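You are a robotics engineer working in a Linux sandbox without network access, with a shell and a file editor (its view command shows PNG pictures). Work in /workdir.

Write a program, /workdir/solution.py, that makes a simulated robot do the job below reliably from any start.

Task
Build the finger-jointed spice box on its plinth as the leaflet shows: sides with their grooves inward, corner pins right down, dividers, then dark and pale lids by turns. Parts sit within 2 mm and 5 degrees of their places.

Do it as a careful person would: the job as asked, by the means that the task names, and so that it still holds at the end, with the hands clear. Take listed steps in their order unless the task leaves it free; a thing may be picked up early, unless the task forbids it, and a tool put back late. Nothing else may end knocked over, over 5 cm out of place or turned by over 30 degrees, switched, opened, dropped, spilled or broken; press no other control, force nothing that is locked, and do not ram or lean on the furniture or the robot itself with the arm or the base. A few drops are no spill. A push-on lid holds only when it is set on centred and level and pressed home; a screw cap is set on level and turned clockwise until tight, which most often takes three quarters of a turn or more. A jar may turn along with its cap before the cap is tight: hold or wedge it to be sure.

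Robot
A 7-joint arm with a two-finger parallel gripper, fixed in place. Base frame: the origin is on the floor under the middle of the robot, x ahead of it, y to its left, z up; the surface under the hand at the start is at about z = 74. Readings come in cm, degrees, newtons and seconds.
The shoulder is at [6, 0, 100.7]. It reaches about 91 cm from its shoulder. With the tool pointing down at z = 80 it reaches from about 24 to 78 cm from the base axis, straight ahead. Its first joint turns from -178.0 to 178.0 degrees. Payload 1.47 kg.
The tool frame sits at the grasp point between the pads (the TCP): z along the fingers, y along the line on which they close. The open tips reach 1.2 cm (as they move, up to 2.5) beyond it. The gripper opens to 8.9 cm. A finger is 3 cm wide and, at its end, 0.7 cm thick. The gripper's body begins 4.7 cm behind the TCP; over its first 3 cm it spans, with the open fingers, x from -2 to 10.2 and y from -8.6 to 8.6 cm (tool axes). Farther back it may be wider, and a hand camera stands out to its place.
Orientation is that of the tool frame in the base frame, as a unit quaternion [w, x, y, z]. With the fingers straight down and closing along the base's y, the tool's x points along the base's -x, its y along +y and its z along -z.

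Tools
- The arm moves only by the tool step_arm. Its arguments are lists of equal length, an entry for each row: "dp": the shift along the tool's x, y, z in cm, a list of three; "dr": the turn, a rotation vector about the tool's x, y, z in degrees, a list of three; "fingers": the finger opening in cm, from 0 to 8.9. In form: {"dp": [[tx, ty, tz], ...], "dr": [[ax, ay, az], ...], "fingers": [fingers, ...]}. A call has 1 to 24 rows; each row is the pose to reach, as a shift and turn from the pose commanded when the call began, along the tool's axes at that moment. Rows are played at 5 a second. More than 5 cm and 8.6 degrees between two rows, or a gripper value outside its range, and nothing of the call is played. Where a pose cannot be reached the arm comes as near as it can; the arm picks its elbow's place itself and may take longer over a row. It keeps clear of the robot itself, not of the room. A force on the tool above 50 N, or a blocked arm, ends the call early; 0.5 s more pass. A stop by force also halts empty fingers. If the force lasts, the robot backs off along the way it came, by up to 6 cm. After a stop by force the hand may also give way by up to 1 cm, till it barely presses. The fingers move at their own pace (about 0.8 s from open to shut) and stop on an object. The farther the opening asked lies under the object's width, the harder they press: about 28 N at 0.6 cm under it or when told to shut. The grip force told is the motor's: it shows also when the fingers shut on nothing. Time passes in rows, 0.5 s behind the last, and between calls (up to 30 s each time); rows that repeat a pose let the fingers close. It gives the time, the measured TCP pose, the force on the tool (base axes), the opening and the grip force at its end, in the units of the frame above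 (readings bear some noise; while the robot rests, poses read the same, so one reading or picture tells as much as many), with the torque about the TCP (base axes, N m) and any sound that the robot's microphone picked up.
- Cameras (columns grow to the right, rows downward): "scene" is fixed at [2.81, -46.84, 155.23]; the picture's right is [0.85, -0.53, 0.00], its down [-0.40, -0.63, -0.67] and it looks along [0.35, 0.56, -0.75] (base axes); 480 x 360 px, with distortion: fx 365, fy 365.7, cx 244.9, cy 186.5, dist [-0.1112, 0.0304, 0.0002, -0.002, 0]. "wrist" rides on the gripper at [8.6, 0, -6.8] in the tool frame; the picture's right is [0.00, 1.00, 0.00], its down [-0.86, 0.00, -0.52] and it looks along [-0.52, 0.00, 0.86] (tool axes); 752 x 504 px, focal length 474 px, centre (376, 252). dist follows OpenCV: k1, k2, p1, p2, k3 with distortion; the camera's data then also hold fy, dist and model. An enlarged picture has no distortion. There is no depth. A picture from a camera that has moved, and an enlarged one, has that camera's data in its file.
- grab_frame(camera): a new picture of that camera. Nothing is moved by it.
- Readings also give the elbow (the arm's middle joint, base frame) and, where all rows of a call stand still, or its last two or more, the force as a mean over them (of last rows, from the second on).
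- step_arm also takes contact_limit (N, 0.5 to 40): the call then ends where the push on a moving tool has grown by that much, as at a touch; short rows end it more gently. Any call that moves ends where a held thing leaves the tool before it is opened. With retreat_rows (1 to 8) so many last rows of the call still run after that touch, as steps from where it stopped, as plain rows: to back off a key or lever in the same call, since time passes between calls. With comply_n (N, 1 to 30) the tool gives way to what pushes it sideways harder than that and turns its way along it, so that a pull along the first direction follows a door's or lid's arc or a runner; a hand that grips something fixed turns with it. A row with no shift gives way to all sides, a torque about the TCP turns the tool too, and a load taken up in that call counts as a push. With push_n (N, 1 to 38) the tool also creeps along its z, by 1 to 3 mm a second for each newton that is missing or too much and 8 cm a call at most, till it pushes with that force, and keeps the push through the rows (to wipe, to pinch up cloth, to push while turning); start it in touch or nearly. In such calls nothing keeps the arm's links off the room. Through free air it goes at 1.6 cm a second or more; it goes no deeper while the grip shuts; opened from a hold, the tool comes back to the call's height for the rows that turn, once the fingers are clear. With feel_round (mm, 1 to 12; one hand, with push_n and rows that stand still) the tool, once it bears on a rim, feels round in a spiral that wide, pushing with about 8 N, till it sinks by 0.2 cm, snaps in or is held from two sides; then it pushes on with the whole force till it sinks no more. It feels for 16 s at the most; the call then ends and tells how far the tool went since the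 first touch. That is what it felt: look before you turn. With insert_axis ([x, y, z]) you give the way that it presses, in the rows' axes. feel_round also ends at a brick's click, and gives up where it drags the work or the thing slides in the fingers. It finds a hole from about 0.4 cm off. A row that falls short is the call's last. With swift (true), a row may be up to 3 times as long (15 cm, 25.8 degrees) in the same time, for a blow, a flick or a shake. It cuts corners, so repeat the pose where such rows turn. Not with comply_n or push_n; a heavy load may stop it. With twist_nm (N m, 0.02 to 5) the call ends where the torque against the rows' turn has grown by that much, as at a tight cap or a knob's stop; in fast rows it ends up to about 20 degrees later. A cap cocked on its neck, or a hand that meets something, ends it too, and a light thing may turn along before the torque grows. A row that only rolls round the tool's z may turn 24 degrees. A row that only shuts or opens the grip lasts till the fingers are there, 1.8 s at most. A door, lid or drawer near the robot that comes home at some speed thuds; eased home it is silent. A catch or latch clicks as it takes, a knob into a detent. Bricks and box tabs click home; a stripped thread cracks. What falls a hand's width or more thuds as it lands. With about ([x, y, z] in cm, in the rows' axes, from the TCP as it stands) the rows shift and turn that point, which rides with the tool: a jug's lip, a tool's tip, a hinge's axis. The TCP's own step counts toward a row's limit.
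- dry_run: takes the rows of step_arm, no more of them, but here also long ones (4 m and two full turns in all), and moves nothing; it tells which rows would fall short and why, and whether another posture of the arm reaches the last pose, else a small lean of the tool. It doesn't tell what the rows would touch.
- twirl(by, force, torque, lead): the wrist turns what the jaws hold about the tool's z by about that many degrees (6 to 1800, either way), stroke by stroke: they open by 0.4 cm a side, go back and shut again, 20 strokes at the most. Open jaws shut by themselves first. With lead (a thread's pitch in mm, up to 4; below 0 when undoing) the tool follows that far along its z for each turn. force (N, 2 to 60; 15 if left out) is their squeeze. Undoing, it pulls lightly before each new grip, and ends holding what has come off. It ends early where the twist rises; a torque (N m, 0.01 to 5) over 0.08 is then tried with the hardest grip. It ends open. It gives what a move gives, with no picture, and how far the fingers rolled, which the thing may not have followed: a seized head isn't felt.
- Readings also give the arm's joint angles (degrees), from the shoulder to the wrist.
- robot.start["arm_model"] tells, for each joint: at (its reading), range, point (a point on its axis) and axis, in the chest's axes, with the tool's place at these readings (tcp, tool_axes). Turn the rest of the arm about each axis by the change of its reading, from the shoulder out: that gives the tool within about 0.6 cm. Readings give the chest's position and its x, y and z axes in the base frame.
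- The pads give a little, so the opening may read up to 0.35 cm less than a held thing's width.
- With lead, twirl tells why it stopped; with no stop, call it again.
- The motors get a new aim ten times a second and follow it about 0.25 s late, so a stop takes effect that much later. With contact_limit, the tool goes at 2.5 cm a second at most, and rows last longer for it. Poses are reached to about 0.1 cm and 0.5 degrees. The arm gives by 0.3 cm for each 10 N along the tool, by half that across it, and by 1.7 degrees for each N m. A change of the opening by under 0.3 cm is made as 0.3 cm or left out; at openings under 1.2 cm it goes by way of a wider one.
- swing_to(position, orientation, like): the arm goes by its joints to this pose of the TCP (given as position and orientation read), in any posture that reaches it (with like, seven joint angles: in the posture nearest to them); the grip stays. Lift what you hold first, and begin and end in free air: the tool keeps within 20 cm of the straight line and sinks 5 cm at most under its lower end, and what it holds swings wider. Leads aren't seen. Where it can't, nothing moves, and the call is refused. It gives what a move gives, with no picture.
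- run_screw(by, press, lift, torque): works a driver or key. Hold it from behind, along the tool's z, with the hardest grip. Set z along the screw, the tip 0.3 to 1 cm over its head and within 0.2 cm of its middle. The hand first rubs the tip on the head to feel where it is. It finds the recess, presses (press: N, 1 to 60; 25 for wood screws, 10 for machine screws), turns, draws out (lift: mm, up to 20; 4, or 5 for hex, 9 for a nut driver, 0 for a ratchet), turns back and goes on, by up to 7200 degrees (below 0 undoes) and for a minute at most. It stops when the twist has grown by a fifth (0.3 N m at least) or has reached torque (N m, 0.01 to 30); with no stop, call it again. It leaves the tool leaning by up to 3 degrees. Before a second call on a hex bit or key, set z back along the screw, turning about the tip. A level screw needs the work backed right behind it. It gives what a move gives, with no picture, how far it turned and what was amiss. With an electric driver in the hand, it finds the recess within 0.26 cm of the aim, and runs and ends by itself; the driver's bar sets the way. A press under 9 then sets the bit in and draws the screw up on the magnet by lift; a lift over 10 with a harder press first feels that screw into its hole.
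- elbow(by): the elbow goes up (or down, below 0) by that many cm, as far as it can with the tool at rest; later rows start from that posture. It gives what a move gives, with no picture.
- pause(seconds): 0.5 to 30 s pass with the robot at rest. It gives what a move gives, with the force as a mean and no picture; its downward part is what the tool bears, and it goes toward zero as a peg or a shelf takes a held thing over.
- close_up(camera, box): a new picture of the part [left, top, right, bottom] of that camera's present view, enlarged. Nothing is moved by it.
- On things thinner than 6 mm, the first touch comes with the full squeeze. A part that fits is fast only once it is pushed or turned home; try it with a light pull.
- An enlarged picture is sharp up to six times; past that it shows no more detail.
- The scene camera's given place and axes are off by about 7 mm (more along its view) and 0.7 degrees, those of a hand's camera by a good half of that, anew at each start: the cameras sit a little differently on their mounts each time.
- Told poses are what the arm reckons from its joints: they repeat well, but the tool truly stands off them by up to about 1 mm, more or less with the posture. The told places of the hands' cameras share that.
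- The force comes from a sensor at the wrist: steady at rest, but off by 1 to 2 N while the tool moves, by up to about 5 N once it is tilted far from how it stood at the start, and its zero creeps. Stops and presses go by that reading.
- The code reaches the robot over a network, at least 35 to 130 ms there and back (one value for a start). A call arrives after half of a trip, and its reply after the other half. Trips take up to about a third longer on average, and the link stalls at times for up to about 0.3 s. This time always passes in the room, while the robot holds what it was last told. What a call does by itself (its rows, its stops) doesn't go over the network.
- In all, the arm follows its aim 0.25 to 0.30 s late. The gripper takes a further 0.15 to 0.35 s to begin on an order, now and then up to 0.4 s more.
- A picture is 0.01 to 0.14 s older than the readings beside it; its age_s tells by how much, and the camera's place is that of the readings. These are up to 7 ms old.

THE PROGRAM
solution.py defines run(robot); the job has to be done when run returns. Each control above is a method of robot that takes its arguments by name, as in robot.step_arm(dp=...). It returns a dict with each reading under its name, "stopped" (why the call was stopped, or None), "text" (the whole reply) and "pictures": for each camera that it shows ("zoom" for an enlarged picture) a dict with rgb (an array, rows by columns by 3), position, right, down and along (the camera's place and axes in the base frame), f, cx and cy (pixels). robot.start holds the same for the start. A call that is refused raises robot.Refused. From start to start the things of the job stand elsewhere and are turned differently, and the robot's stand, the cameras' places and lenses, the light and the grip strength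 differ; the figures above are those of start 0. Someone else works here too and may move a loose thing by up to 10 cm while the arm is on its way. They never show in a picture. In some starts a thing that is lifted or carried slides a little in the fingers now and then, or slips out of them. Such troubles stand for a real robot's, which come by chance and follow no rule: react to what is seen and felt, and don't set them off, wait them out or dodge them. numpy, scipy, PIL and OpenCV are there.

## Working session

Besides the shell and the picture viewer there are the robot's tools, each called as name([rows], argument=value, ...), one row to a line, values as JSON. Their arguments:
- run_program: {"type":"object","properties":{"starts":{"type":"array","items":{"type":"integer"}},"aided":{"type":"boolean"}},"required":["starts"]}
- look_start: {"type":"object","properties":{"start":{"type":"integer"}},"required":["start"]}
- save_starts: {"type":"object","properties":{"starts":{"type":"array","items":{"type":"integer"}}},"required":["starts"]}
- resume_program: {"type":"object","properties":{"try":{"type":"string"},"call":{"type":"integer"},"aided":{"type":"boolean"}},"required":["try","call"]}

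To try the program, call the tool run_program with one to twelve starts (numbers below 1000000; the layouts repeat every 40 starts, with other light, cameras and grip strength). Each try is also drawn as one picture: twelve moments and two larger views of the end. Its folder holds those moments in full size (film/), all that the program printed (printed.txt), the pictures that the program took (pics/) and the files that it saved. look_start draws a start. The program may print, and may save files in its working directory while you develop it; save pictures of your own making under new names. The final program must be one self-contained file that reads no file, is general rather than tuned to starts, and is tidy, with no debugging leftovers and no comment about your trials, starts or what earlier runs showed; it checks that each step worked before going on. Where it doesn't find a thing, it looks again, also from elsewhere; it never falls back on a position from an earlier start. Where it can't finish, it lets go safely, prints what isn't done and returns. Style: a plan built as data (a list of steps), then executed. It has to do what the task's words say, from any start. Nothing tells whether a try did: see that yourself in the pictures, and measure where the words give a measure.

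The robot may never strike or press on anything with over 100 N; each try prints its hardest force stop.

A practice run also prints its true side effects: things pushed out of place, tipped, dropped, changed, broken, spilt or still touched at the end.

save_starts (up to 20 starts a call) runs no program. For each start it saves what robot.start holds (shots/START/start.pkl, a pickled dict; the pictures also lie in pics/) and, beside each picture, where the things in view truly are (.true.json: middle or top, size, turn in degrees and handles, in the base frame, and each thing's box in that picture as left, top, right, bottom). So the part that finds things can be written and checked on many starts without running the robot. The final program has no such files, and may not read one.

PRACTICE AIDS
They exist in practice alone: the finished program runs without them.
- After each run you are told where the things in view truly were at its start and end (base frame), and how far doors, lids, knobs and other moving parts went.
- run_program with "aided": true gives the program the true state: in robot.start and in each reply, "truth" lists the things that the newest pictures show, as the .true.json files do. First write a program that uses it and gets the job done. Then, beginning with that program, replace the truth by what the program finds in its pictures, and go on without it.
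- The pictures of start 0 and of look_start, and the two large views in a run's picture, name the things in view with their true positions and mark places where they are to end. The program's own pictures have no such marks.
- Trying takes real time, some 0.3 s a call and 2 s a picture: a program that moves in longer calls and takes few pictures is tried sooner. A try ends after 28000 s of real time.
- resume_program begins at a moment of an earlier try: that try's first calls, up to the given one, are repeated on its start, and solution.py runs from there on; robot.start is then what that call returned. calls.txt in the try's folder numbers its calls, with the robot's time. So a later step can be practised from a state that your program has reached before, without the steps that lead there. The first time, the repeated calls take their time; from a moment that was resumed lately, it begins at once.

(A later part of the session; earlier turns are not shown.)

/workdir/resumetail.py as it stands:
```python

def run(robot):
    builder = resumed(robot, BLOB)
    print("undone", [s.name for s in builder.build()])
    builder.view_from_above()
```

```bash
cd /workdir; cat src/d_find.py src/e_arm.py
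```

```text
# ---------------------------------------------------------------- finding things from scratch

CELL, MAP_CELLS = 0.25, 340
PROOF = {"pin": 0.35}           # the share of its edges that a thing must show, where it is not the usual one


def spot(view, z, patches, turns, count):
    """The best places on the level z for a pattern of (material, length, width, weight, y) patches."""
    camera = view.camera
    middle = camera.p + camera.R[:, 2] * (z - camera.p[2]) / min(camera.R[2, 2], -0.5)
    ticks = (np.arange(MAP_CELLS) - MAP_CELLS // 2) * CELL
    grid = middle * (1, 1, 0) + np.stack(np.broadcast_arrays(ticks, ticks[:, None], z), -1)
    pixels = np.clip(view.project(grid), -9, 9999).astype(np.float32)
    maps = {material: cv2.remap((view.materials == MATERIALS.index(material)).astype(np.float32),
                                pixels, None, cv2.INTER_LINEAR) for material, *_ in patches}
    half = math.ceil(max(math.hypot(p[1], p[2] + 2 * abs(p[4])) for p in patches) / 2 / CELL) + 1
    span = np.arange(-half, half + 1) * CELL
    scores = np.zeros((len(turns), MAP_CELLS, MAP_CELLS), np.float32)
    for score, yaw in zip(scores, np.radians(turns)):
        u = span * math.cos(yaw) + span[:, None] * math.sin(yaw)
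        v = span[:, None] * math.cos(yaw) - span * math.sin(yaw)
        for name, seen in maps.items():
            kernel = np.zeros(u.shape, np.float32)
            for material, length, width, weight, y in patches:
                if material == name:
                    inside = np.clip(0.5 + np.minimum(length / 2 - np.abs(u), width / 2 - np.abs(v - y)) / CELL, 0, 1)
                    kernel += weight * inside / inside.sum()
            score += cv2.filter2D(seen, -1, kernel, borderType=cv2.BORDER_CONSTANT)
    best = scores.max(0)
    rows, columns = np.nonzero((best == ndimage.maximum_filter(best, 9)) & (best > 0.35))
    order = np.argsort(-best[rows, columns])[:count]
    return [Pose.flat(*grid[r, c], turns[scores[:, r, c].argmax()]) for r, c in zip(rows[order], columns[order])]


def face(material, length, width, rim=1.5):
    """The pattern of a rectangle of one material that ends where it should."""
    share = length * width / ((length + 2 * rim) * (width + 2 * rim))
    return [(material, length, width, 1 / (1 - share), 0), (material, length + 2 * rim, width + 2 * rim, -1 / (1 - share), 0)]


@dataclass
class Look:
    """One way in which a thing shows from above."""
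    patches: list
    top: float              # the height of the pattern over the bench
    below: Pose             # the thing's frame, from the middle of the pattern
    turn_step: float
    stand: str              # what it stands in or on


def upright(material, length, width, height, foot, turn_step, stand="mat"):
    return Look(face(material, length, width), foot + height, Pose((0, 0, -height)), turn_step, stand)


LOOKS = {
    "plinth": [upright("walnut", 25.5, 14.4, 0.0, LEDGE, 3)],
    "long side": [upright("pine", LENGTH, WALL, HEIGHT, 0.4, 2, "rack")],
    "short side": [upright("pine", 12.4, WALL, HEIGHT, 0.4, 3, "rack")],
    "long divider": [upright("beech", 22.1, PLY, 4.7, 0.4, 1.5, "rack")],
    "cross divider": [upright("beech", 11.0, PLY, 5.5, 0.4, 3, "small rack")],
    "pin": [upright("brass", 1.0, 1.0, PIN_LENGTH, 0.6, 180, "pin block")],
    "dark lid": [upright("walnut", 10.8, 5.4, LID_TOP, 0.0, 4)],
    "pale lid": [upright("pine", 10.8, 5.4, LID_TOP, 0.0, 4)],
}
LEAFLET_FOOT = [("pine", 42.0, 1.2, 3.0, -1.0), ("pine", 50.0, 1.2, -3.0, -1.0), ("mat", 42.0, 2.0, 0.5, 1.5)]


def sightings(kind, view, bench, known, count):
    """Up to count things of this kind that the view shows whole, apart from the known ones."""
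    found, eye = [], view.camera.p
    for look in LOOKS[kind]:
        for pose in spot(view, bench + look.top, look.patches, np.arange(0, 180, look.turn_step), 16):
            if len(found) == count:
                break
            probes = pose([(x, y, 0) for x in (-0.7, 0, 0.7) for y in (-0.8, -0.4, 0, 0.4, 0.8)])
            if cast(eye, probes, list(known) + found)[0].min() < np.linalg.norm(pose.p - eye) + 1.5:
                continue
            tries = {}
            for aside in (0.0, -0.6, 0.6):
                body = Body(kind, pose @ Pose((0, aside, 0)) @ look.below)
                body.stand = Body(look.stand, body.pose)
                body.riders = [body.stand]
                tries[body] = fit({body: (1, 1, 0.1 if known else 1, 0, 0, 3)}, [view], known, (9, 5, 3, 2))[body]
                body.riders = []
            body = max(tries, key=tries.get)
            corners = body.pose(body.shape.corners * (0.85, 0.85, 1))
            whole = view.shows(view.project(corners)).all() and (not known or np.isinf(cast(eye, corners, [view.hand])[0]).all())
            if whole and tries[body] > PROOF.get(kind, 0.78):
                found.append(body)
    return found


def face_grooves(side, view):
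    """Turns the model of a side about if its grooves, which show as dark notches, are on the other face."""
    grooves = CROSSINGS if side.kind == "long side" else (0.0,)
    pixels = view.project(side.pose([[(x, y, HEIGHT) for x in grooves] for y in (0.5, -0.5)]))
    front, back = view.colours(pixels).sum(2)[:, view.shows(pixels).all(0)]
    if front.sum() > back.sum():
        side.pose = side.pose @ Pose.flat(0, 0, 0, 180)


# ---------------------------------------------------------------- finding a part in any attitude

ANY_WAY, LEVEL = (0.5, 0.5, 0.5, 5, 5, 5), (0.5, 0.5, 0.5, 0, 0, 5)
WARM = [MATERIALS.index(material) for material in ("walnut", "pine", "beech", "brass")]
SQUARE = Rotation.create_group("O")         # the attitudes in which a box stands level


class Clues:
    """Where a view shows a material that no known body accounts for (1), and where it does not (-1)."""
    COARSE = 4

    def __init__(self, view, material, scene):
        self.view, (height, width) = view, view.materials.shape
        pixels = np.mgrid[1.5:height:self.COARSE, 1.5:width:self.COARSE][::-1].transpose(1, 2, 0)
        targets = self.point(pixels.reshape(-1, 2), 1.0)
        depth, known = (v.reshape(pixels.shape[:2]) for v in cast(view.camera.p, targets, scene + [view.hand]))
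        printed = cast(view.camera.p, targets, [b for b in scene if b.kind in ("leaflet", "robot")])[0]
        unclear = ndimage.binary_dilation((known == material) | np.isfinite(printed).reshape(known.shape))
        wooden = ndimage.binary_dilation(np.isin(known, WARM))
        self.depth, unclear, wooden = (v.repeat(self.COARSE, 0).repeat(self.COARSE, 1)[:height, :width] for v in (depth, unclear, wooden))
        cases = [unclear, view.materials == material, ~np.isin(view.materials, WARM), wooden]
        self.sign = np.select(cases, [0, 1, -1, -0.3], 0.7).astype(np.float32)

    def point(self, pixels, depth):
        rays = np.column_stack([(pixels - self.view.centre) / self.view.f, np.ones(len(pixels))])
        return self.view.camera(rays * depth)

    def patches(self, z, least):
        """The places on the level z of the patches that are bigger than least, the biggest first."""
        mask = cv2.morphologyEx((self.sign == 1).astype(np.uint8), cv2.MORPH_OPEN, np.ones((3, 3)))
        _, _, stats, middles = cv2.connectedComponentsWithStats(mask)
        eye, areas = self.view.camera.p, stats[1:, cv2.CC_STAT_AREA]
        rays = self.point(middles[1:], 1.0) - eye
        places = eye + rays * (z - eye[2]) / rays[:, 2:]
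        return [places[k] for k in np.argsort(-areas) if areas[k] * ((eye[2] - z) / self.view.f) ** 2 > least]

    def agreement(self, points, normals, areas):
        """For each row of surface points, the area that shows on the material less the area that shows off it."""
        rays = points - self.view.camera.p.astype(np.float32)
        distance = np.linalg.norm(rays, axis=-1)
        pixels = self.view.project(points)
        u, v = np.moveaxis(np.clip(pixels + 0.5, 0, np.array(self.sign.shape[::-1]) - 1).astype(int), -1, 0)
        sign = np.where(self.view.shows(pixels) & (distance < self.depth[v, u] + 0.7), self.sign[v, u], -0.1)
        return (sign * np.maximum(-(rays * normals).sum(-1) / distance, 0)) @ areas


def skin(shape, count=120):
    """Points spread at random over a shape's surface, from its middle, with their normals and areas."""
    chance, sizes = np.random.default_rng(0), shape.boxes[:, 1] - shape.boxes[:, 0]
    faces = sizes.prod(1, keepdims=True) / sizes
    box, axis = np.divmod(chance.choice(faces.size, 20 * count, p=faces.ravel() / faces.sum()), 3)
    share, side = chance.random((len(box), 3)), chance.integers(2, size=len(box))
    share[np.arange(len(box)), axis] = side
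    points, normals = shape.boxes[box, 0] + share * sizes[box], np.eye(3)[axis] * (2 * side[:, None] - 1)
    outer = np.nonzero(~shape.contains(points + 0.01 * normals))[0]
    area = 2 * faces.sum() * len(outer) / len(box)
    return points[outer[:count]] - shape.middle, normals[outer[:count]], np.full(count, area / count)


def rough_pose(shape, clues, line, seed):
    """The pose near a line at which a shape best fills the patches that the views show."""
    chance, (points, normals, areas) = np.random.default_rng(seed), skin(shape)
    middles = np.linspace(*line, 8000) + chance.normal(size=(8000, 3)) * np.minimum(shape.size.max() / 8, 2.5)
    turns = Rotation.random(len(middles), random_state=seed)
    if seed % 2:
        turns = Rotation.from_rotvec(np.outer(chance.random(len(turns)), np.pi * UP)) * SQUARE[chance.integers(24, size=len(turns))]
    for spread in np.geomspace(1.0, 0.06, 14):
        axes = turns.as_matrix().transpose(0, 2, 1)
        placed, facing = middles[:, None] + points @ axes, normals @ axes
        order = np.argsort(-sum(clue.agreement(placed, facing, areas) for clue in clues))
        parents = np.tile(order[:40], 15)
        noise = chance.normal(size=(len(parents), 6)) * spread * chance.random((len(parents), 1))
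        noise[:40] = 0
        middles = middles[parents] + 1.2 * noise[:, :3]
        turns = turns[parents] * Rotation.from_rotvec(noise[:, 3:] * np.where(shape.size < shape.size.max(), 0.25, 0.7))
    return Pose(middles[0] - turns[0].apply(shape.middle), turns[0].as_matrix())


def exact_poses(kind, pose, views, scene):
    """Fits a part's edges from a rough pose, each way up. Yields the support and the pose."""
    for flip in np.vstack([np.zeros(3), 180 * np.eye(3)]):
        trial = Body(kind, pose @ Pose(R=turn(flip)).about(SHAPES[kind].middle))
        yield refit(trial, Pose(trial.middle), ANY_WAY, [np.zeros(3)], views, scene, (12, 8, 5, 3, 2))


def identify(kind, views, scene, bench, line, likely):
    """The part of this kind that the views show near a line, or at the likely pose; None if they show none."""
    shape = SHAPES[kind]
    alike = [bench] + [body for body in scene if body.shape.box_material[0] == shape.box_material[0]]
    clues = [Clues(view, shape.box_material[0], scene) for view in views]
    guesses = [rough_pose(shape, clues, line, seed) for seed in range(4)] + ([likely] if likely else [])
    points, normals, areas = skin(shape, 400)

    def merit(result):
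        support, pose = result
        placed = pose(points + shape.middle)
        filled = sum(clue.agreement(placed, normals @ pose.R.T, areas) for clue in clues) / (len(clues) * areas.sum() / 4)
        afloat = min(abs(clearance(placed, scene + [bench])), 1.0)
        return support + filled / 2 - 0.15 * afloat - 2 * (clearance(placed, alike) < -0.4)

    results = [result for guess in guesses for result in exact_poses(kind, guess, views, scene)]
    log("  identify", [(round(float(r[0]), 2), round(float(merit(r) - r[0]), 2)) for r in (max(results[k:k + 4], key=merit) for k in range(0, len(results), 4))])  #D
    support, pose = max(results, key=merit)
    if support < 0.6 or merit((support, pose)) < 0.7:
        return None
    if kind == "pin":
        pose = max((pose @ Pose.flat(0, 0, 0, spin) for spin in range(0, 360, 3)), key=lambda twin: twin.R[2, 0])
    axis = np.abs(pose.R[2]).argmax()
    upward = pose.R[:, axis] * np.sign(pose.R[2, axis])
    if upward[2] > 0.99:
        level = Body(kind, Pose(R=Rotation.align_vectors(UP, upward)[0].as_matrix()).about(pose(shape.corners).mean(0)) @ pose)
        level_support, level_pose = refit(level, Pose(level.middle), LEVEL, [np.zeros(3)], views, scene, (8, 5, 3, 2))
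        log("  level", support, level_support, np.degrees(np.arccos(min(upward[2], 1))))  #D
        if level_support > support - (0.2 if kind == "pin" and axis == 2 else 0.03):
            pose = level_pose
    return Body(kind, pose)


# ---------------------------------------------------------------- the arm

SHOULDER = np.array([6.0, 0.0, 100.7])
WRIST_BACK, WRIST_ASIDE, ARM_SPAN = 24.7, 7.6, 64.9
DOWN = np.diag([-1.0, 1.0, -1.0])
WIDE_OPEN = 8.9
GIVE = np.array([0.015, 0.015, 0.03])       # cm for each newton along the tool's axes
PLUMB = -31.0                               # the lean at which the hand camera looks straight down


class Trouble(Exception):
    """Something did not go as it should; the step is taken up again."""


def pointing(yaw, lean=0.0):
    """The tool's axes when the camera looks along yaw; a lean below zero lifts the camera."""
    return turn((0, 0, yaw)) @ turn((0, -lean, 0)) @ DOWN


def bearing(pose):
    """The hand's yaw from the arm's direction. The last joint has its stop near 0 and 360."""
    return (heading(pose.R[:, 1]) - 90 - heading(pose.p - SHOULDER)) % 360


def spare_reach(pose):
    axis = pose.R[:, 2]
    wrist = pose.p - WRIST_BACK * axis - SHOULDER
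    return ARM_SPAN - math.hypot(wrist @ axis, np.linalg.norm(np.cross(wrist, axis)) - WRIST_ASIDE)


def within_reach(pose, spare):
    """The pose, drawn in toward the robot as far as need be."""
    inward = 0.25 * unit((SHOULDER - pose.p) * (1, 1, 0))
    return next((near for near in (pose.shifted(k * inward) for k in range(200)) if spare_reach(near) > spare), pose)


def path(start, end, stride):
    """Poses along a straight line; the hand turns the way that keeps the last joint off its stop."""
    def state(pose):
        level = turn((0, 0, 90 - heading(pose.R[:, 1]))) @ pose.R @ DOWN
        return np.concatenate([pose.p, [bearing(pose)], rotvec(level)])

    first, last = state(start), state(end)
    for count in itertools.count(max(1, math.ceil(np.linalg.norm(end.p - start.p) / stride))):
        poses = [Pose(s[:3], turn((0, 0, s[3] + heading(s[:3] - SHOULDER))) @ turn(s[4:]) @ DOWN)
                 for s in np.linspace(first, last, count + 1)]
        if all(np.trace(a.R.T @ b.R) > 1 + 2 * math.cos(math.radians(8)) for a, b in zip(poses, poses[1:])):
            return poses[1:]


class Arm:
    """Moves the tool in the base frame, and keeps track of the pose that is commanded."""

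    def __init__(self, robot):
        self.robot, self.state = robot, robot.start
        self.aim, self.opening = self.tool, WIDE_OPEN
        self.mount, self.seats = Body("mount", Pose(), Shape()), []

    @property
    def tool(self):
        w, x, y, z = self.state["orientation"]
        return Pose(self.state["position"], Rotation.from_quat((x, y, z, w)).as_matrix())

    @property
    def width(self):
        return self.state["width"]

    @property
    def force(self):
        return np.array(self.state["contact_force"])

    def play(self, poses, **options):
        """Runs through the poses. Returns whether a touch ended it early."""
        for first in range(0, len(poses), 24):
            rows, before = poses[first:first + 24], self.force
            shifts, turns = zip(*(pose.offset_from(self.aim) for pose in rows))
            try:
                self.state = self.robot.step_arm(dp=np.array(shifts).tolist(), dr=np.array(turns).tolist(),
                                                 fingers=[min(self.opening, WIDE_OPEN)] * len(rows), **options)
            except self.robot.Refused as refusal:
                raise Trouble(str(refusal)) from refusal
            if "heard" in self.state["text"]: log("  SOUND", self.state["text"].split("heard")[1][:40].replace("\n", " "))  #D
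            if self.state["stopped"]: log("  STOP", self.state["stopped"][:40], self.force, self.width)  #D
            if "as much as was asked" in (self.state["stopped"] or ""):
                way, tool = unit(rows[-1].p - self.aim.p), self.tool
                pushed = tool.p - tool.R @ (GIVE * (tool.R.T @ (self.force - before)))
                self.aim = self.aim.shifted(way * ((pushed - self.aim.p) @ way))
                return True
            if self.state["stopped"] or "out of reach" in self.state["text"]:
                self.aim = self.tool
                raise Trouble(self.state["stopped"] or "a pose was out of reach")
            self.aim = rows[-1]
        return False

    def route(self, stops, stride):
        """The poses on the way through the stops, ending with a short rest."""
        poses = [self.aim]
        for stop in stops:
            poses += path(poses[-1], stop, stride)
        return poses[1:] + poses[-1:] * 2

    def move(self, *stops, stride=4.5):
        self.play(self.route(stops, stride))

    def wait(self, seconds):
        self.state = self.robot.pause(seconds=seconds)

    def feel(self, goal, stride, limit=5.0):
        """Goes straight toward goal. Returns whether it touched something on the way."""
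        return self.play(path(self.aim, goal, stride), contact_limit=limit)

    def grip(self, opening):
        self.opening = opening
        self.play([self.aim])

    def swing(self, pose):
        """Goes to pose in the posture with the elbow up if it can, which also renews the commanded pose."""
        x, y, z, w = Rotation.from_matrix(pose.R).as_quat()
        like = [heading(pose.p - SHOULDER), 0, 0, 110, 0, 70, 180 - bearing(pose)]
        with suppress(self.robot.Refused):
            self.state = self.robot.swing_to(position=pose.p.tolist(), orientation=[w, x, y, z], like=like)
            self.aim = self.tool if self.state["stopped"] else pose
            log("  swing", self.state["joint angles"], self.state["stopped"], (self.tool.p - pose.p))  #D
        self.move(pose)

    def look(self):
        """A view from the hand camera, whose told place is steadier than the tool's own reading."""
        reply = self.robot.grab_frame(camera="wrist")
        View.truth = reply.get("truth")  #D
        picture = reply["pictures"]["wrist"]
        self.seats.append(self.tool.inv @ camera_of(picture))
        return View(picture, camera_of(picture) @ self.seat.inv, self.width, self.mount)

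    @property
    def seat(self):
        """The camera's told place on the tool."""
        return Pose(np.mean([s.p for s in self.seats], 0), Rotation.from_matrix([s.R for s in self.seats]).mean().as_matrix())
```

```bash
cd /workdir; cat src/f_grasp.py src/g_survey.py; cat dev.py devtail.py build.py
```

```text
# ---------------------------------------------------------------- grasps

PAD = np.mgrid[-1.5:1.5:31j, 0:1, -3:0:31j].reshape(3, -1).T        # points on a pad, from the middle of its end
PLAY = 1.2                  # how much wider than a part the fingers open
STAND_OFF = 4.0             # how far from a grasp the last look is taken
HOPELESS = 100.0            # the cost of what cannot be done


@cache
def hand_points(width):
    """Points on the hand's body and on its fingers, in the tool's frame."""
    blocks = ((4.0, 13.0 + width / 2, (-7.7, -2.5)), (7.6, 11.0, (-15.0, -5.5)), ((-6.5, -3.8), 5.0, (-13.0, -7.5)),
              ((6.8, 10.6), 4.0, (-9.0, -4.7)), (11.0, 11.0, (-30.0, -15.0)))
    fingers = hand_shape(width).boxes[:4]
    tips = np.vstack([surface(box, 0.2) for box in fingers[:2]])
    return (np.vstack([surface(block(*ranges), 2.5) for ranges in blocks]),
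            np.vstack([surface(box, 0.7) for box in fingers] + [tips[tips[:, 2] == tips[:, 2].max()]]))


@dataclass
class Grasp:
    pose: Pose              # the tool, in the part's frame
    width: float
    cost: float

    def effort(self, pose, obstacles, lift=12.0):
        """How awkward this grasp is on a part at that pose: for tilt, reach, the last joint and room."""
        tool = pose @ self.pose
        tilt, roll = math.degrees(math.acos(-tool.R[2, 2] * 0.9999)), abs(math.degrees(math.asin(tool.R[2, 1] * 0.9999)))
        joint = 180 - abs(bearing(tool) - 180)
        if tilt > 66 or roll > 48 or joint < 10:
            return HOPELESS
        raised = tool.shifted(lift * UP)
        reach = min(spare_reach(tool), spare_reach(raised))
        if reach < 0.5:
            return HOPELESS
        body, fingers = hand_points(self.width + PLAY)
        room = min(clearance(np.vstack([tool(body), raised(body)]), obstacles), 2.5 + 12 * clearance(tool(fingers), obstacles))
        if room < 0.3:
            return HOPELESS
        return (5 * max(3 - reach, 0) + max(60 - joint, 0) ** 2 / 150 + (180 - joint) / 200
                + 3 * max(2.5 - room, 0) ** 2 + (tilt / 30) ** 2 + (roll / 15) ** 2)


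@dataclass
class Ridge:
    """A stretch of a part that the fingers can straddle. Its frame has x along it and z out of the part."""
    frame: Pose
    width: float            # between the pads
    depth: float            # how far down over it the fingers go
    half: float = 0.0       # how far along it they may sit

    def grasps(self, shape, leans, turns, shares=(0.0,)):
        for lean, yaw, shift in itertools.product(leans, turns, {self.half * share for share in shares}):
            axes = pointing(yaw, lean)
            pad = (PAD + finger_tip(self.width) * UP) @ axes.T
            level = pad[:, 2].min() + self.depth
            x, y, _ = pad[pad[:, 2] < level].mean(0)
            pose = self.frame @ Pose((shift - x, -y, -level), axes)
            if clearance(pose(hand_points(self.width)[0]), [Body("part", Pose(), shape)]) > 0:
                yield Grasp(pose, self.width, abs(lean) / 10 + abs(shift) / 2)


def board_ridges(length, thickness, height):
    """A board's top edge and foot edge, and its two faces."""
    def frame(roll, out):
        return Pose(UP * height / 2, turn((roll, 0, 0))) @ Pose(UP * out)

    return ([Ridge(frame(roll, height / 2), thickness, 2.4, length / 2 - 2.5) for roll in (0, 180)]
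            + [Ridge(frame(roll, thickness / 2), height, thickness - 0.08, length / 2 - 2.5) for roll in (90, -90)])


@dataclass
class Handling:
    """How a kind of part is held and put in."""
    ridges: list            # it is put in by the first one
    turns: tuple            # the ways that the hand may stand to that one
    twins: list             # the turns about its middle that leave it looking the same
    entry: float            # how far over its seat it may first touch
    guide: str = None       # the kind of part that it is lined up with
    touch: float = 3.5      # the force that tells that it has missed the way in
    probes: int = 1         # in how many steps it enters; that force is read at rest after each
    home: float = 1.3       # from this far over its seat it is let go and pressed home
    lowest: float = -1.2    # how far the fingers may take it
    freedom: tuple = ()     # what the camera can tell of how it lies in the fingers


def side_handling(length, guide):
    return Handling(board_ridges(length - 2 * JOINT_DEPTH, WALL, HEIGHT), (0, 180), [(0, 0, 0), (0, 180, 0)], HEIGHT, guide,
                    freedom=(0.04, 0.05, 0.04, 0.05, 0.2, 0.1))


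def divider_handling(length, height, guide, **depths):
    return Handling(board_ridges(length, PLY, height), (0, 180), HALF_TURN, HEIGHT - FLOOR, guide, 1.2, 7, **depths)


HALF_TURN = [(0, 0, 0), (0, 0, 180)]
PIN_RIDGES = [Ridge(Pose(UP * PIN_LENGTH), 1.1, 1.3), Ridge(Pose((0.55, 0, 7.7), turn((0, 90, 0))), 1.1, 1.02),
              Ridge(Pose((0.285, 0, 3.3), turn((0, 90, 0))), 0.57, 0.55, 1.8)]
LID_RIDGES = [Ridge(Pose(UP * KNOB_TOP), 2 * KNOB, 1.65), Ridge(Pose(R=turn((180, 0, 0))), 5.4, 1.4, 3.0)]
LID = Handling(LID_RIDGES, tuple(range(0, 360, 15)), HALF_TURN, LID_TOP, "long side", home=0.3, freedom=(0.04, 0.05, 0.04, 0.05, 0.2, 3))
HANDLING = {
    "long side": side_handling(LENGTH, None),
    "short side": side_handling(WIDTH, "long side"),
    "pin": Handling(PIN_RIDGES, (0,), [(0, 0, a) for a in range(0, 360, 30)], PIN_LENGTH - PIN_HEAD, "long side", 12.0, lowest=0.15),
    "long divider": divider_handling(22.1, 4.7, "short side"),
    "cross divider": divider_handling(11.0, 5.5, "long side", home=2.1, lowest=1.85),
    "dark lid": LID,
    "pale lid": LID,
}


@dataclass
class Move:
    cost: float
    part: Body
    pose: Pose              # the part's pose, or the twin of it that the grasp is meant for
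    grasp: Grasp
    goal: Pose              # a seat in the plinth's frame if the move is final, else a rest
    final: bool


def twins(kind, pose):
    return [pose @ Pose(R=turn(twin)).about(SHAPES[kind].middle) for twin in HANDLING[kind].twins]


@cache
def seating_grasps(kind):
    return list(HANDLING[kind].ridges[0].grasps(SHAPES[kind], (0, -10, -20, -30, -40), HANDLING[kind].turns))


@cache
def all_grasps(kind):
    return [grasp for ridge in HANDLING[kind].ridges
            for grasp in ridge.grasps(SHAPES[kind], range(-60, 61, 15), (0, 180), (0, -0.5, 0.5, -1, 1))]


def on_end(kind, stand):
    """The poses in which a part can stand on one end in a slot, to be taken by another face."""
    shape, poses = SHAPES[kind], []
    roll, middle = (90, (0, 0, LID_TOP / 2)) if kind.endswith("lid") else (0, shape.middle)
    spare = (stand.shape.size[0] - 2.2) / 2 - 3.5
    for end, yaw, x in itertools.product((-90, 90), (0, 180), (-spare, 0, spare)):
        axes = turn((0, 0, yaw)) @ turn((0, end, 0)) @ turn((roll, 0, 0))
        poses.append(stand.pose @ Pose((x, 0, shape.size[0] / 2), axes) @ Pose(-np.array(middle)))
    return poses


# ---------------------------------------------------------------- the plan

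@dataclass(eq=False)
class Step:
    name: str
    kind: str
    seat: Pose              # in the plinth's frame: x to the robot's left, y toward the robot
    method: str             # the method of Builder that puts the part there


PLAN = [
    Step("far long side", "long side", Pose.flat(0, -CORNER[1], 0, 0), "slide_in"),
    Step("near long side", "long side", Pose.flat(0, CORNER[1], 0, 180), "slide_in"),
    Step("left short side", "short side", Pose.flat(CORNER[0], 0, 0, 90), "slide_in"),
    Step("right short side", "short side", Pose.flat(-CORNER[0], 0, 0, -90), "slide_in"),
    *(Step(f"corner pin {n}", "pin", Pose.flat(x, y, HEIGHT + PIN_HEAD - PIN_LENGTH), "lower_in")
      for n, (x, y) in enumerate(CORNERS, 1)),
    Step("long divider", "long divider", Pose.flat(0, 0, FLOOR), "lower_in"),
    *(Step(f"cross divider {n}", "cross divider", Pose.flat(x, 0, FLOOR, 90), "lower_in")
      for n, x in enumerate((0.0, BAY, -BAY), 1)),
    *(Step(f"{kind} on bay {n}", kind, Pose.flat((2.5 - n) * BAY, 0, HEIGHT - LID_PLUG, 90), "lower_in")
      for n, kind in enumerate(("dark lid", "pale lid") * 2, 1)),
]


# ---------------------------------------------------------------- knowing where things are

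OVERVIEW, CLOSE = 48.0, 30.0        # how far off the camera is to search and to measure
HEADROOM = 2.0                      # how high things are carried over others
SEARCH_PLACES = [(34, 0), (-28, 4), (-28, -12), (-20, 12), (34, 8), (-38, -18), (0, 4), (24, -10), (-42, 4), (44, -4)]


class Survey:
    """What is known of the workplace, and the looking that keeps it true."""

    def __init__(self, robot):
        self.arm = Arm(robot)
        self.bench = 74.0
        self.plinth = None                  # its riders are the parts in the box
        self.home = self.datum = None       # the plinth's pose, and what that reads as from straight above
        self.fixtures = [Body("robot", Pose(SHOULDER))]
        self.stands = {kind: [] for kind in HANDLING}
        self.loose = []                     # the parts that are waiting, where they were seen
        self.lost = []                      # the parts that have to be found again, where they are likeliest
        self.part = self.hold = None        # the part in hand, and its pose in the tool's frame

    @property
    def scene(self):
        stands = [stand for each in self.stands.values() for stand in each if stand.kind != "mat"]
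        return [self.plinth] + self.plinth.riders + self.fixtures + stands + self.loose

    def obstacles(self, but=None):
        return [body for body in self.scene if body is not but] + [Body("bench", Pose(self.bench * UP))]

    # ------------------------------------------------------------ moving about

    def raised(self, tool):
        """The tool's pose, lifted till the hand and what it holds are over all parts."""
        tops = [body.pose(body.shape.corners)[:, 2].max() for body in self.loose + self.lost + self.plinth.riders]
        points = np.vstack(hand_points(WIDE_OPEN / 2) + ((self.hold(self.part.shape.corners),) if self.part else ()))
        lift = max(tops + [self.bench + 9.5]) + HEADROOM - tool(points)[:, 2].min()
        return within_reach(tool.shifted(UP * max(lift, 0)), 0.5)

    def rise(self):
        pose = self.raised(self.arm.aim)
        if pose.p[2] > self.arm.aim.p[2] + 0.1:
            self.arm.move(pose, stride=3.0)

    def travel(self, goal):
        """Goes to the nearest free pose over goal, passing in front of the leaflet."""
        def in_front(pose):
            return [pose.shifted(-self.home.R[:, 1] * y) for y in [self.home.inv(pose.p)[1]] if y < -2]

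        self.rise()
        end = self.raised(goal)
        self.arm.play([self.raised(pose) for pose in self.arm.route([*in_front(self.arm.aim), *in_front(end), end], 4.2)])

    def viewpoint(self, at, distance, yaw, lean=PLUMB):
        """The tool pose from which the camera looks at a point."""
        seat, axes = self.arm.seat, pointing(yaw, lean)
        return Pose(at - axes @ (seat.p + distance * seat.R[:, 2]), axes)

    def overview(self, at, yaw):
        arm = self.arm
        arm.opening = WIDE_OPEN
        arm.move(within_reach(arm.aim.shifted(UP * max(self.bench + OVERVIEW - 11 - arm.aim.p[2], 0)), 2))
        arm.swing(within_reach(self.viewpoint((at[0], at[1], self.bench), OVERVIEW, yaw), 3))
        return arm.look()

    def view_from_above(self):
        """A view of the box that is always taken in the same posture."""
        pose = self.viewpoint(self.home((0, 1.5, HEIGHT)), 25, self.home.yaw + 90)
        self.arm.opening = WIDE_OPEN
        self.travel(pose)
        self.arm.swing(pose)
        return self.arm.look()

    def views_around(self, at):
        """Three views of a point, from directions that are as far apart as the room allows."""
        poses = [self.viewpoint(at, CLOSE, yaw, lean) for yaw in range(0, 360, 20) for lean in (0, -15, -45, -60)]
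        hand, obstacles = Grasp(Pose(), WIDE_OPEN - PLAY, 0), self.obstacles()
        costs = np.array([hand.effort(pose, obstacles, 0) for pose in poses])
        ways, chosen = np.array([pose.R @ self.arm.seat.R[:, 2] for pose in poses]), [-UP]
        views = []
        for _ in range(3):
            best = np.argmax(np.linalg.norm(ways[:, None] - chosen, axis=2).min(1) - costs / 40)
            if costs[best] < HOPELESS:
                chosen.append(ways[best])
                self.travel(poses[best])
                self.arm.swing(self.arm.aim)
                views.append(self.arm.look())
        return views

    # ------------------------------------------------------------ the plinth and the leaflet

    def find_plinth(self):
        self.arm.look()
        for azimuth in (35, 0, 70, -35, 105, -70):
            view = self.overview(SHOULDER + turn((0, 0, azimuth)) @ (46, 0, 0), azimuth + 180)
            for hint in spot(view, self.bench + LEDGE, LOOKS["plinth"][0].patches, np.arange(0, 180, 6), 1):
                view = self.overview(hint.p, heading(SHOULDER - hint.p))
                for plinth in sightings("plinth", view, self.bench, [], 1):
                    plinth.pose = plinth.pose @ Pose.flat(0, 0, 0, 180 * (plinth.pose.inv(SHOULDER)[1] < 0))
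                    self.plinth = plinth
                    return view
        raise Trouble("the plinth is nowhere to be seen")

    def find_leaflet(self):
        plinth = self.plinth.pose
        for aside in (0, 12, -12):
            view = self.overview(plinth((aside, -12, 0)), plinth.yaw + 90)
            for pose in spot(view, self.bench, LEAFLET_FOOT, plinth.yaw + np.arange(-24, 25, 2), 1):
                self.fixtures[1:] = [Body("leaflet", pose)]
                return view
        raise Trouble("the leaflet is nowhere to be seen")

    def calibrate(self):
        """Measures the plinth from all round, and with it how the camera truly sits on the hand."""
        views = [self.find_plinth(), self.find_leaflet()]
        plinth = self.plinth.pose
        for yaw, lean, distance in ((90, PLUMB, 26), (0, 0, 26), (180, 0, 26), (180, PLUMB, 26), (90, -5, 24)):
            self.arm.move(self.viewpoint(plinth.p, distance, plinth.yaw + yaw, lean))
            views.append(self.arm.look())
        support = fit_mount(self.arm.mount, self.plinth, views)
        log("calibrated", ps(self.plinth.pose), ps(self.arm.mount.pose), support)  #D
        if support < 0.8:
            raise Trouble("the plinth could not be measured")
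        self.home, self.bench = self.plinth.pose, self.plinth.pose.p[2] - LEDGE
        fit({self.plinth: (0.2, 0.2, 0.2, 0, 0, 0.3)}, [self.view_from_above()], (), (5, 3, 2, 2))
        self.datum = self.plinth.pose

    # ------------------------------------------------------------ the parts

    def wanted(self):
        """How many parts of each kind are yet to be found."""
        return Counter(step.kind for step in PLAN) - Counter(body.kind for body in self.loose + self.plinth.riders)

    def search(self, kinds):
        """Looks over the bench till all parts of these kinds are found: first as they stand, then in any attitude."""
        for thorough, (x, y) in itertools.product((False, True), SEARCH_PLACES):
            if not any(self.wanted()[kind] for kind in kinds):
                break
            view = self.overview(self.home((x, y, 0)), self.home.yaw + 90)
            keep(view, "search", [], self.scene)  #D
            for kind, count in self.wanted().items():
                if thorough:
                    self.examine(kind, view, view.camera.p)
                    continue
                for part in sightings(kind, view, self.bench, self.scene, count):
                    if kind.endswith("side"):
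                        face_grooves(part, view)
                    self.loose.append(part)
                    self.stands[kind].append(part.stand)
                    log("found", part.kind, part.pose.p, round(part.pose.yaw, 1))  #D

    def find_again(self, part):
        """Looks for a part round the place where it was last. It is forgotten if it is not there."""
        for aside in ((0, 0, 0), (8, 8, 0), (-8, 8, 0)):
            at = part.middle + self.home.R @ aside
            if self.examine(part.kind, self.overview(at, heading(SHOULDER - at)), part.middle, part.pose):
                break
        self.lost.remove(part)

    def examine(self, kind, top, near, likely=None):
        """Looks all round the patches of a part's colour in the view top, till one proves to be the part."""
        shape = SHAPES[kind]
        material, least = shape.box_material[0], 0.3 if kind == "pin" else 2.0
        clue = Clues(top, material, self.scene)
        lines = list(zip(clue.patches(self.bench, least), clue.patches(self.bench + 9, least)))
        lines = sorted(lines, key=lambda line: np.linalg.norm(line[0] - near))[:2]
        if likely:
            lines.insert(bool(lines and np.linalg.norm((lines[0][0] - near)[:2]) < 12), (near - 2 * UP, near + 6 * UP))
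        for low, high in lines:
            at = 0.75 * low + 0.25 * high
            views = [top] + self.views_around(at + UP * max(near[2] - at[2], 0) * bool(likely))
            keep_all(views, "examine", kind, (low, high), likely, self)  #D
            part = identify(kind, views, self.scene, Body("bench", Pose(self.bench * UP)), (low, high), likely)
            if part:
                log("found again", kind, ps(part.pose))  #D
                self.loose.append(part)
                return True
        return False

    def sight(self, part, views, reaches):
        """Measures a loose part anew. Returns whether it is still there."""
        support, pose = refit(part, Pose(part.middle), (0.3, 0.3, 0.1, 0.3, 0.3, 1), [np.zeros(3)], views, self.scene, reaches)
        log("  sight", round(support, 2), *pose.offset_from(part.pose))  #D
        if support > PROOF.get(part.kind, 0.65):
            part.pose = pose
        keep(views[-1], "sight", [part], self.scene)  #D
        return part.pose is pose

    def lose(self, part):
        for group in (self.loose, self.plinth.riders):
            if part in group:
                group.remove(part)
        self.lost.append(part)
import pickle,glob,os,json,sys
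exec(''.join(open(f).read() for f in sorted(glob.glob('/workdir/src/[a-z]_*.py'))))
def log(*a): print(*a)
def keep(*a): pass
from PIL import Image, ImageDraw
np.set_printoptions(precision=3,suppress=True,linewidth=170)
def tool_of(st):
    q=st['orientation']; return Pose(st['position'],Rotation.from_quat(list(q[1:])+[q[0]]).as_matrix())
def view_of(f,mount):
    r=pickle.load(open(f,'rb')); st=r.get('state',r); p=r['pictures'].get('wrist') or r['pictures']['zoom']
    v=View(p,tool_of(st),st['width'],mount); v.truth=r.get('truth'); v.name=os.path.basename(f); return v
def draw(view,bodies,scene=(),sc=1.0,reach=2):
    im=Image.fromarray(view.rgb).resize((int(752*sc),int(504*sc)),Image.LANCZOS); d=ImageDraw.Draw(im)
    for b in bodies:
        l=outline(b,view,list(dict.fromkeys(list(bodies)+list(scene))))
        if not len(l.local): continue
        l.search(reach)
        for p,m,f,w in zip((l.pixels()+.5)*sc,l.misses(),l.found,l.weight):
            c=('lime' if w>.5 else 'cyan') if f and abs(m)<1.5 else 'red'
            d.rectangle([p[0]-.6,p[1]-.6,p[0]+.6,p[1]+.6],fill=c)
    d.text((3,3),getattr(view,'name',''),fill='yellow')
    return im
def sheet(ims,out='/workdir/pics/a.png',cols=2):
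    w=max(i.width for i in ims);h=max(i.height for i in ims)
    M=Image.new('RGB',(w*cols,h*((len(ims)+cols-1)//cols)))
    for k,i in enumerate(ims): M.paste(i,((k%cols)*w,(k//cols)*h))
    M.save(out)
def ps(p): return f"{p.p} {rotvec(p.R)}"
KIND={'long finger-jointed side':'long side','short finger-jointed side':'short side','long divider':'long divider','cross divider':'cross divider','brass corner pin':'pin','walnut bay lid':'dark lid','pine bay lid':'pale lid'}
def bodies_of(truth):
    return [Body(KIND[t['name']],Pose.flat(t['centre'][0],t['centre'][1],t['foot_top_z'][0],t['yaw'])) for t in truth if t['name'] in KIND]
def slabs(B):
    return [Body('rack',b.pose,Shape().solid('dark',[block(30,8,(-.4,1.4)) if b.kind!='pin' else block(4,4,(-.6,3))])) for b in B if 'lid' not in b.kind]
def fitted(s):
    p,R,L=pickle.load(open(f'runs/008_start{s}/fit.pk','rb'))
    return Body('mount',Pose(p,R),Shape()),[Body(k,Pose(a,b)) for k,a,b in L]
def _view(r,name=''):
    told=Pose(*r['told'])
    pic=dict(rgb=cv2.imdecode(r['rgb'],1),f=r['f'],cx=r['centre'][0]+.5,cy=r['centre'][1]+.5,position=told.p,right=told.R[:,0],down=told.R[:,1],along=told.R[:,2])
    v=View(pic,Pose(*r['tool']),1,Body('mount',Pose(*r['mount']),Shape())); v.hand.shape.boxes=r['hand']; v.name=name; v.truth=r.get('truth')
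    return v
def kept(f):
    r=pickle.load(open(f,'rb')); B=[Body(b[0],Pose(b[1],b[2])) for b in r['bodies']]
    return _view(r,os.path.basename(f)),B[:r['n']],B
def kept_all(f):
    r=pickle.load(open(f,'rb')); B=[Body(b[0],Pose(b[1],b[2])) for b in r['bodies']]
    return [_view(v,f[5:]) for v in r['views']],r['kind'],r['line'],r['likely'] and Pose(*r['likely']),B
def state(run,n):
    import types
    f=sorted(glob.glob(f'runs/{run}*'))[-1]+f'/state_{n:02d}.pk'
    class U(pickle.Unpickler):
        def find_class(s,m,n): return globals()[n] if n in globals() and not m.startswith(('numpy','scipy')) else super().find_class(m,n)
    t,b=U(open(f,'rb')).load(); b.placed={PLAN[k]:p for k,p in b.placed.items()}
    for x in b.scene+b.lost: x.shape=SHAPES[x.kind]
    return b


import pickle, time
np.set_printoptions(precision=2, suppress=True, linewidth=200)
_LOG = open("log.txt", "w"); _N = [0, 0]
def log(*a):
    print(*[round(float(x), 3) if isinstance(x, (float, np.floating)) else x for x in a], file=_LOG, flush=True)
def ps(p): return f"{p.p} {rotvec(p.R).round(1)}"
def _view(view):
    return dict(rgb=cv2.imencode(".png", view.rgb)[1], f=view.f, centre=view.centre, told=(view.told.p, view.told.R), tool=(view.tool.p, view.tool.R),
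                mount=(view.mount.pose.p, view.mount.pose.R), hand=view.hand.shape.boxes, truth=getattr(view, "truth", None))
def keep(view, name, bodies, scene):
    _N[0] += 1
    every = list(dict.fromkeys(list(bodies) + list(scene)))
    pickle.dump(dict(_view(view), n=len(bodies), bodies=[(b.kind, b.pose.p, b.pose.R) for b in every]), open(f"v{_N[0]:03d}_{name}.pk", "wb"))
    log(f"      [v{_N[0]:03d}]")
def keep_all(views, name, kind, line, likely, survey):
    _N[0] += 1
    pickle.dump(dict(views=[_view(v) for v in views], kind=kind, line=line, likely=likely and (likely.p, likely.R), bench=survey.bench,
                     bodies=[(b.kind, b.pose.p, b.pose.R) for b in survey.scene]), open(f"v{_N[0]:03d}_{name}.pk", "wb"))
    log(f"  examine {kind} {line[0]}      [v{_N[0]:03d}]")

import sys, types, base64, zlib
def _module():
    m = types.ModuleType(__name__); m.__dict__.update(_G); sys.modules[__name__] = m
_G = globals()
def dump(builder):
    _module(); arm = builder.arm; robot, state, placed = arm.robot, arm.state, builder.placed
    arm.robot = arm.state = None; builder.placed = {PLAN.index(s): p for s, p in placed.items()}
    pickle.dump((state["t"], builder), open(f"state_{_N[1]:02d}.pk", "wb")); log(f"  (state {_N[1]})"); _N[1] += 1
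    arm.robot, arm.state, builder.placed = robot, state, placed
def resumed(robot, blob):
    _module(); t, builder = pickle.loads(zlib.decompress(base64.b64decode(blob)))
    builder.arm.robot, builder.arm.state = robot, robot.start
    builder.placed = {PLAN[k]: p for k, p in builder.placed.items()}
    for b in builder.scene + builder.lost: b.shape = SHAPES[b.kind]
    log("RESUMED", t, robot.start["t"])
    return builder
import glob,sys,re,base64,zlib
src=''.join(open(f).read() for f in sorted(glob.glob('/workdir/src/[a-z]_*.py')))
if 'final' in sys.argv:
    src=''.join(l for l in src.splitlines(True) if not l.rstrip().endswith('#D'))
else:
    src+=open('/workdir/devtail.py').read()
    if 'resume' in sys.argv:   # build.py resume RUN N
        d=sorted(glob.glob(f'/workdir/runs/{sys.argv[2]}*'))[-1]; n=int(sys.argv[3])
        blob=base64.b64encode(zlib.compress(open(f'{d}/state_{n:02d}.pk','rb').read())).decode()
        src+=f"\nBLOB={blob!r}\n"+open('/workdir/resumetail.py').read()
        t=[float(l.split()[-1]) for l in open(d+'/log.txt') if l.startswith('==')]
        calls=[l.split() for l in open(d+'/calls.txt') if l[0].isdigit()]
        print(d, 'call', [c for c in calls if float(c[1])<=t[n]+.04][-2:])
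    for a in sys.argv:
        if a.endswith('.py') and a!=sys.argv[0]: src+=open(a).read()
open('/workdir/solution.py','w').write(src)
compile(src,'s','exec'); print(len(src.splitlines()),'lines')
```

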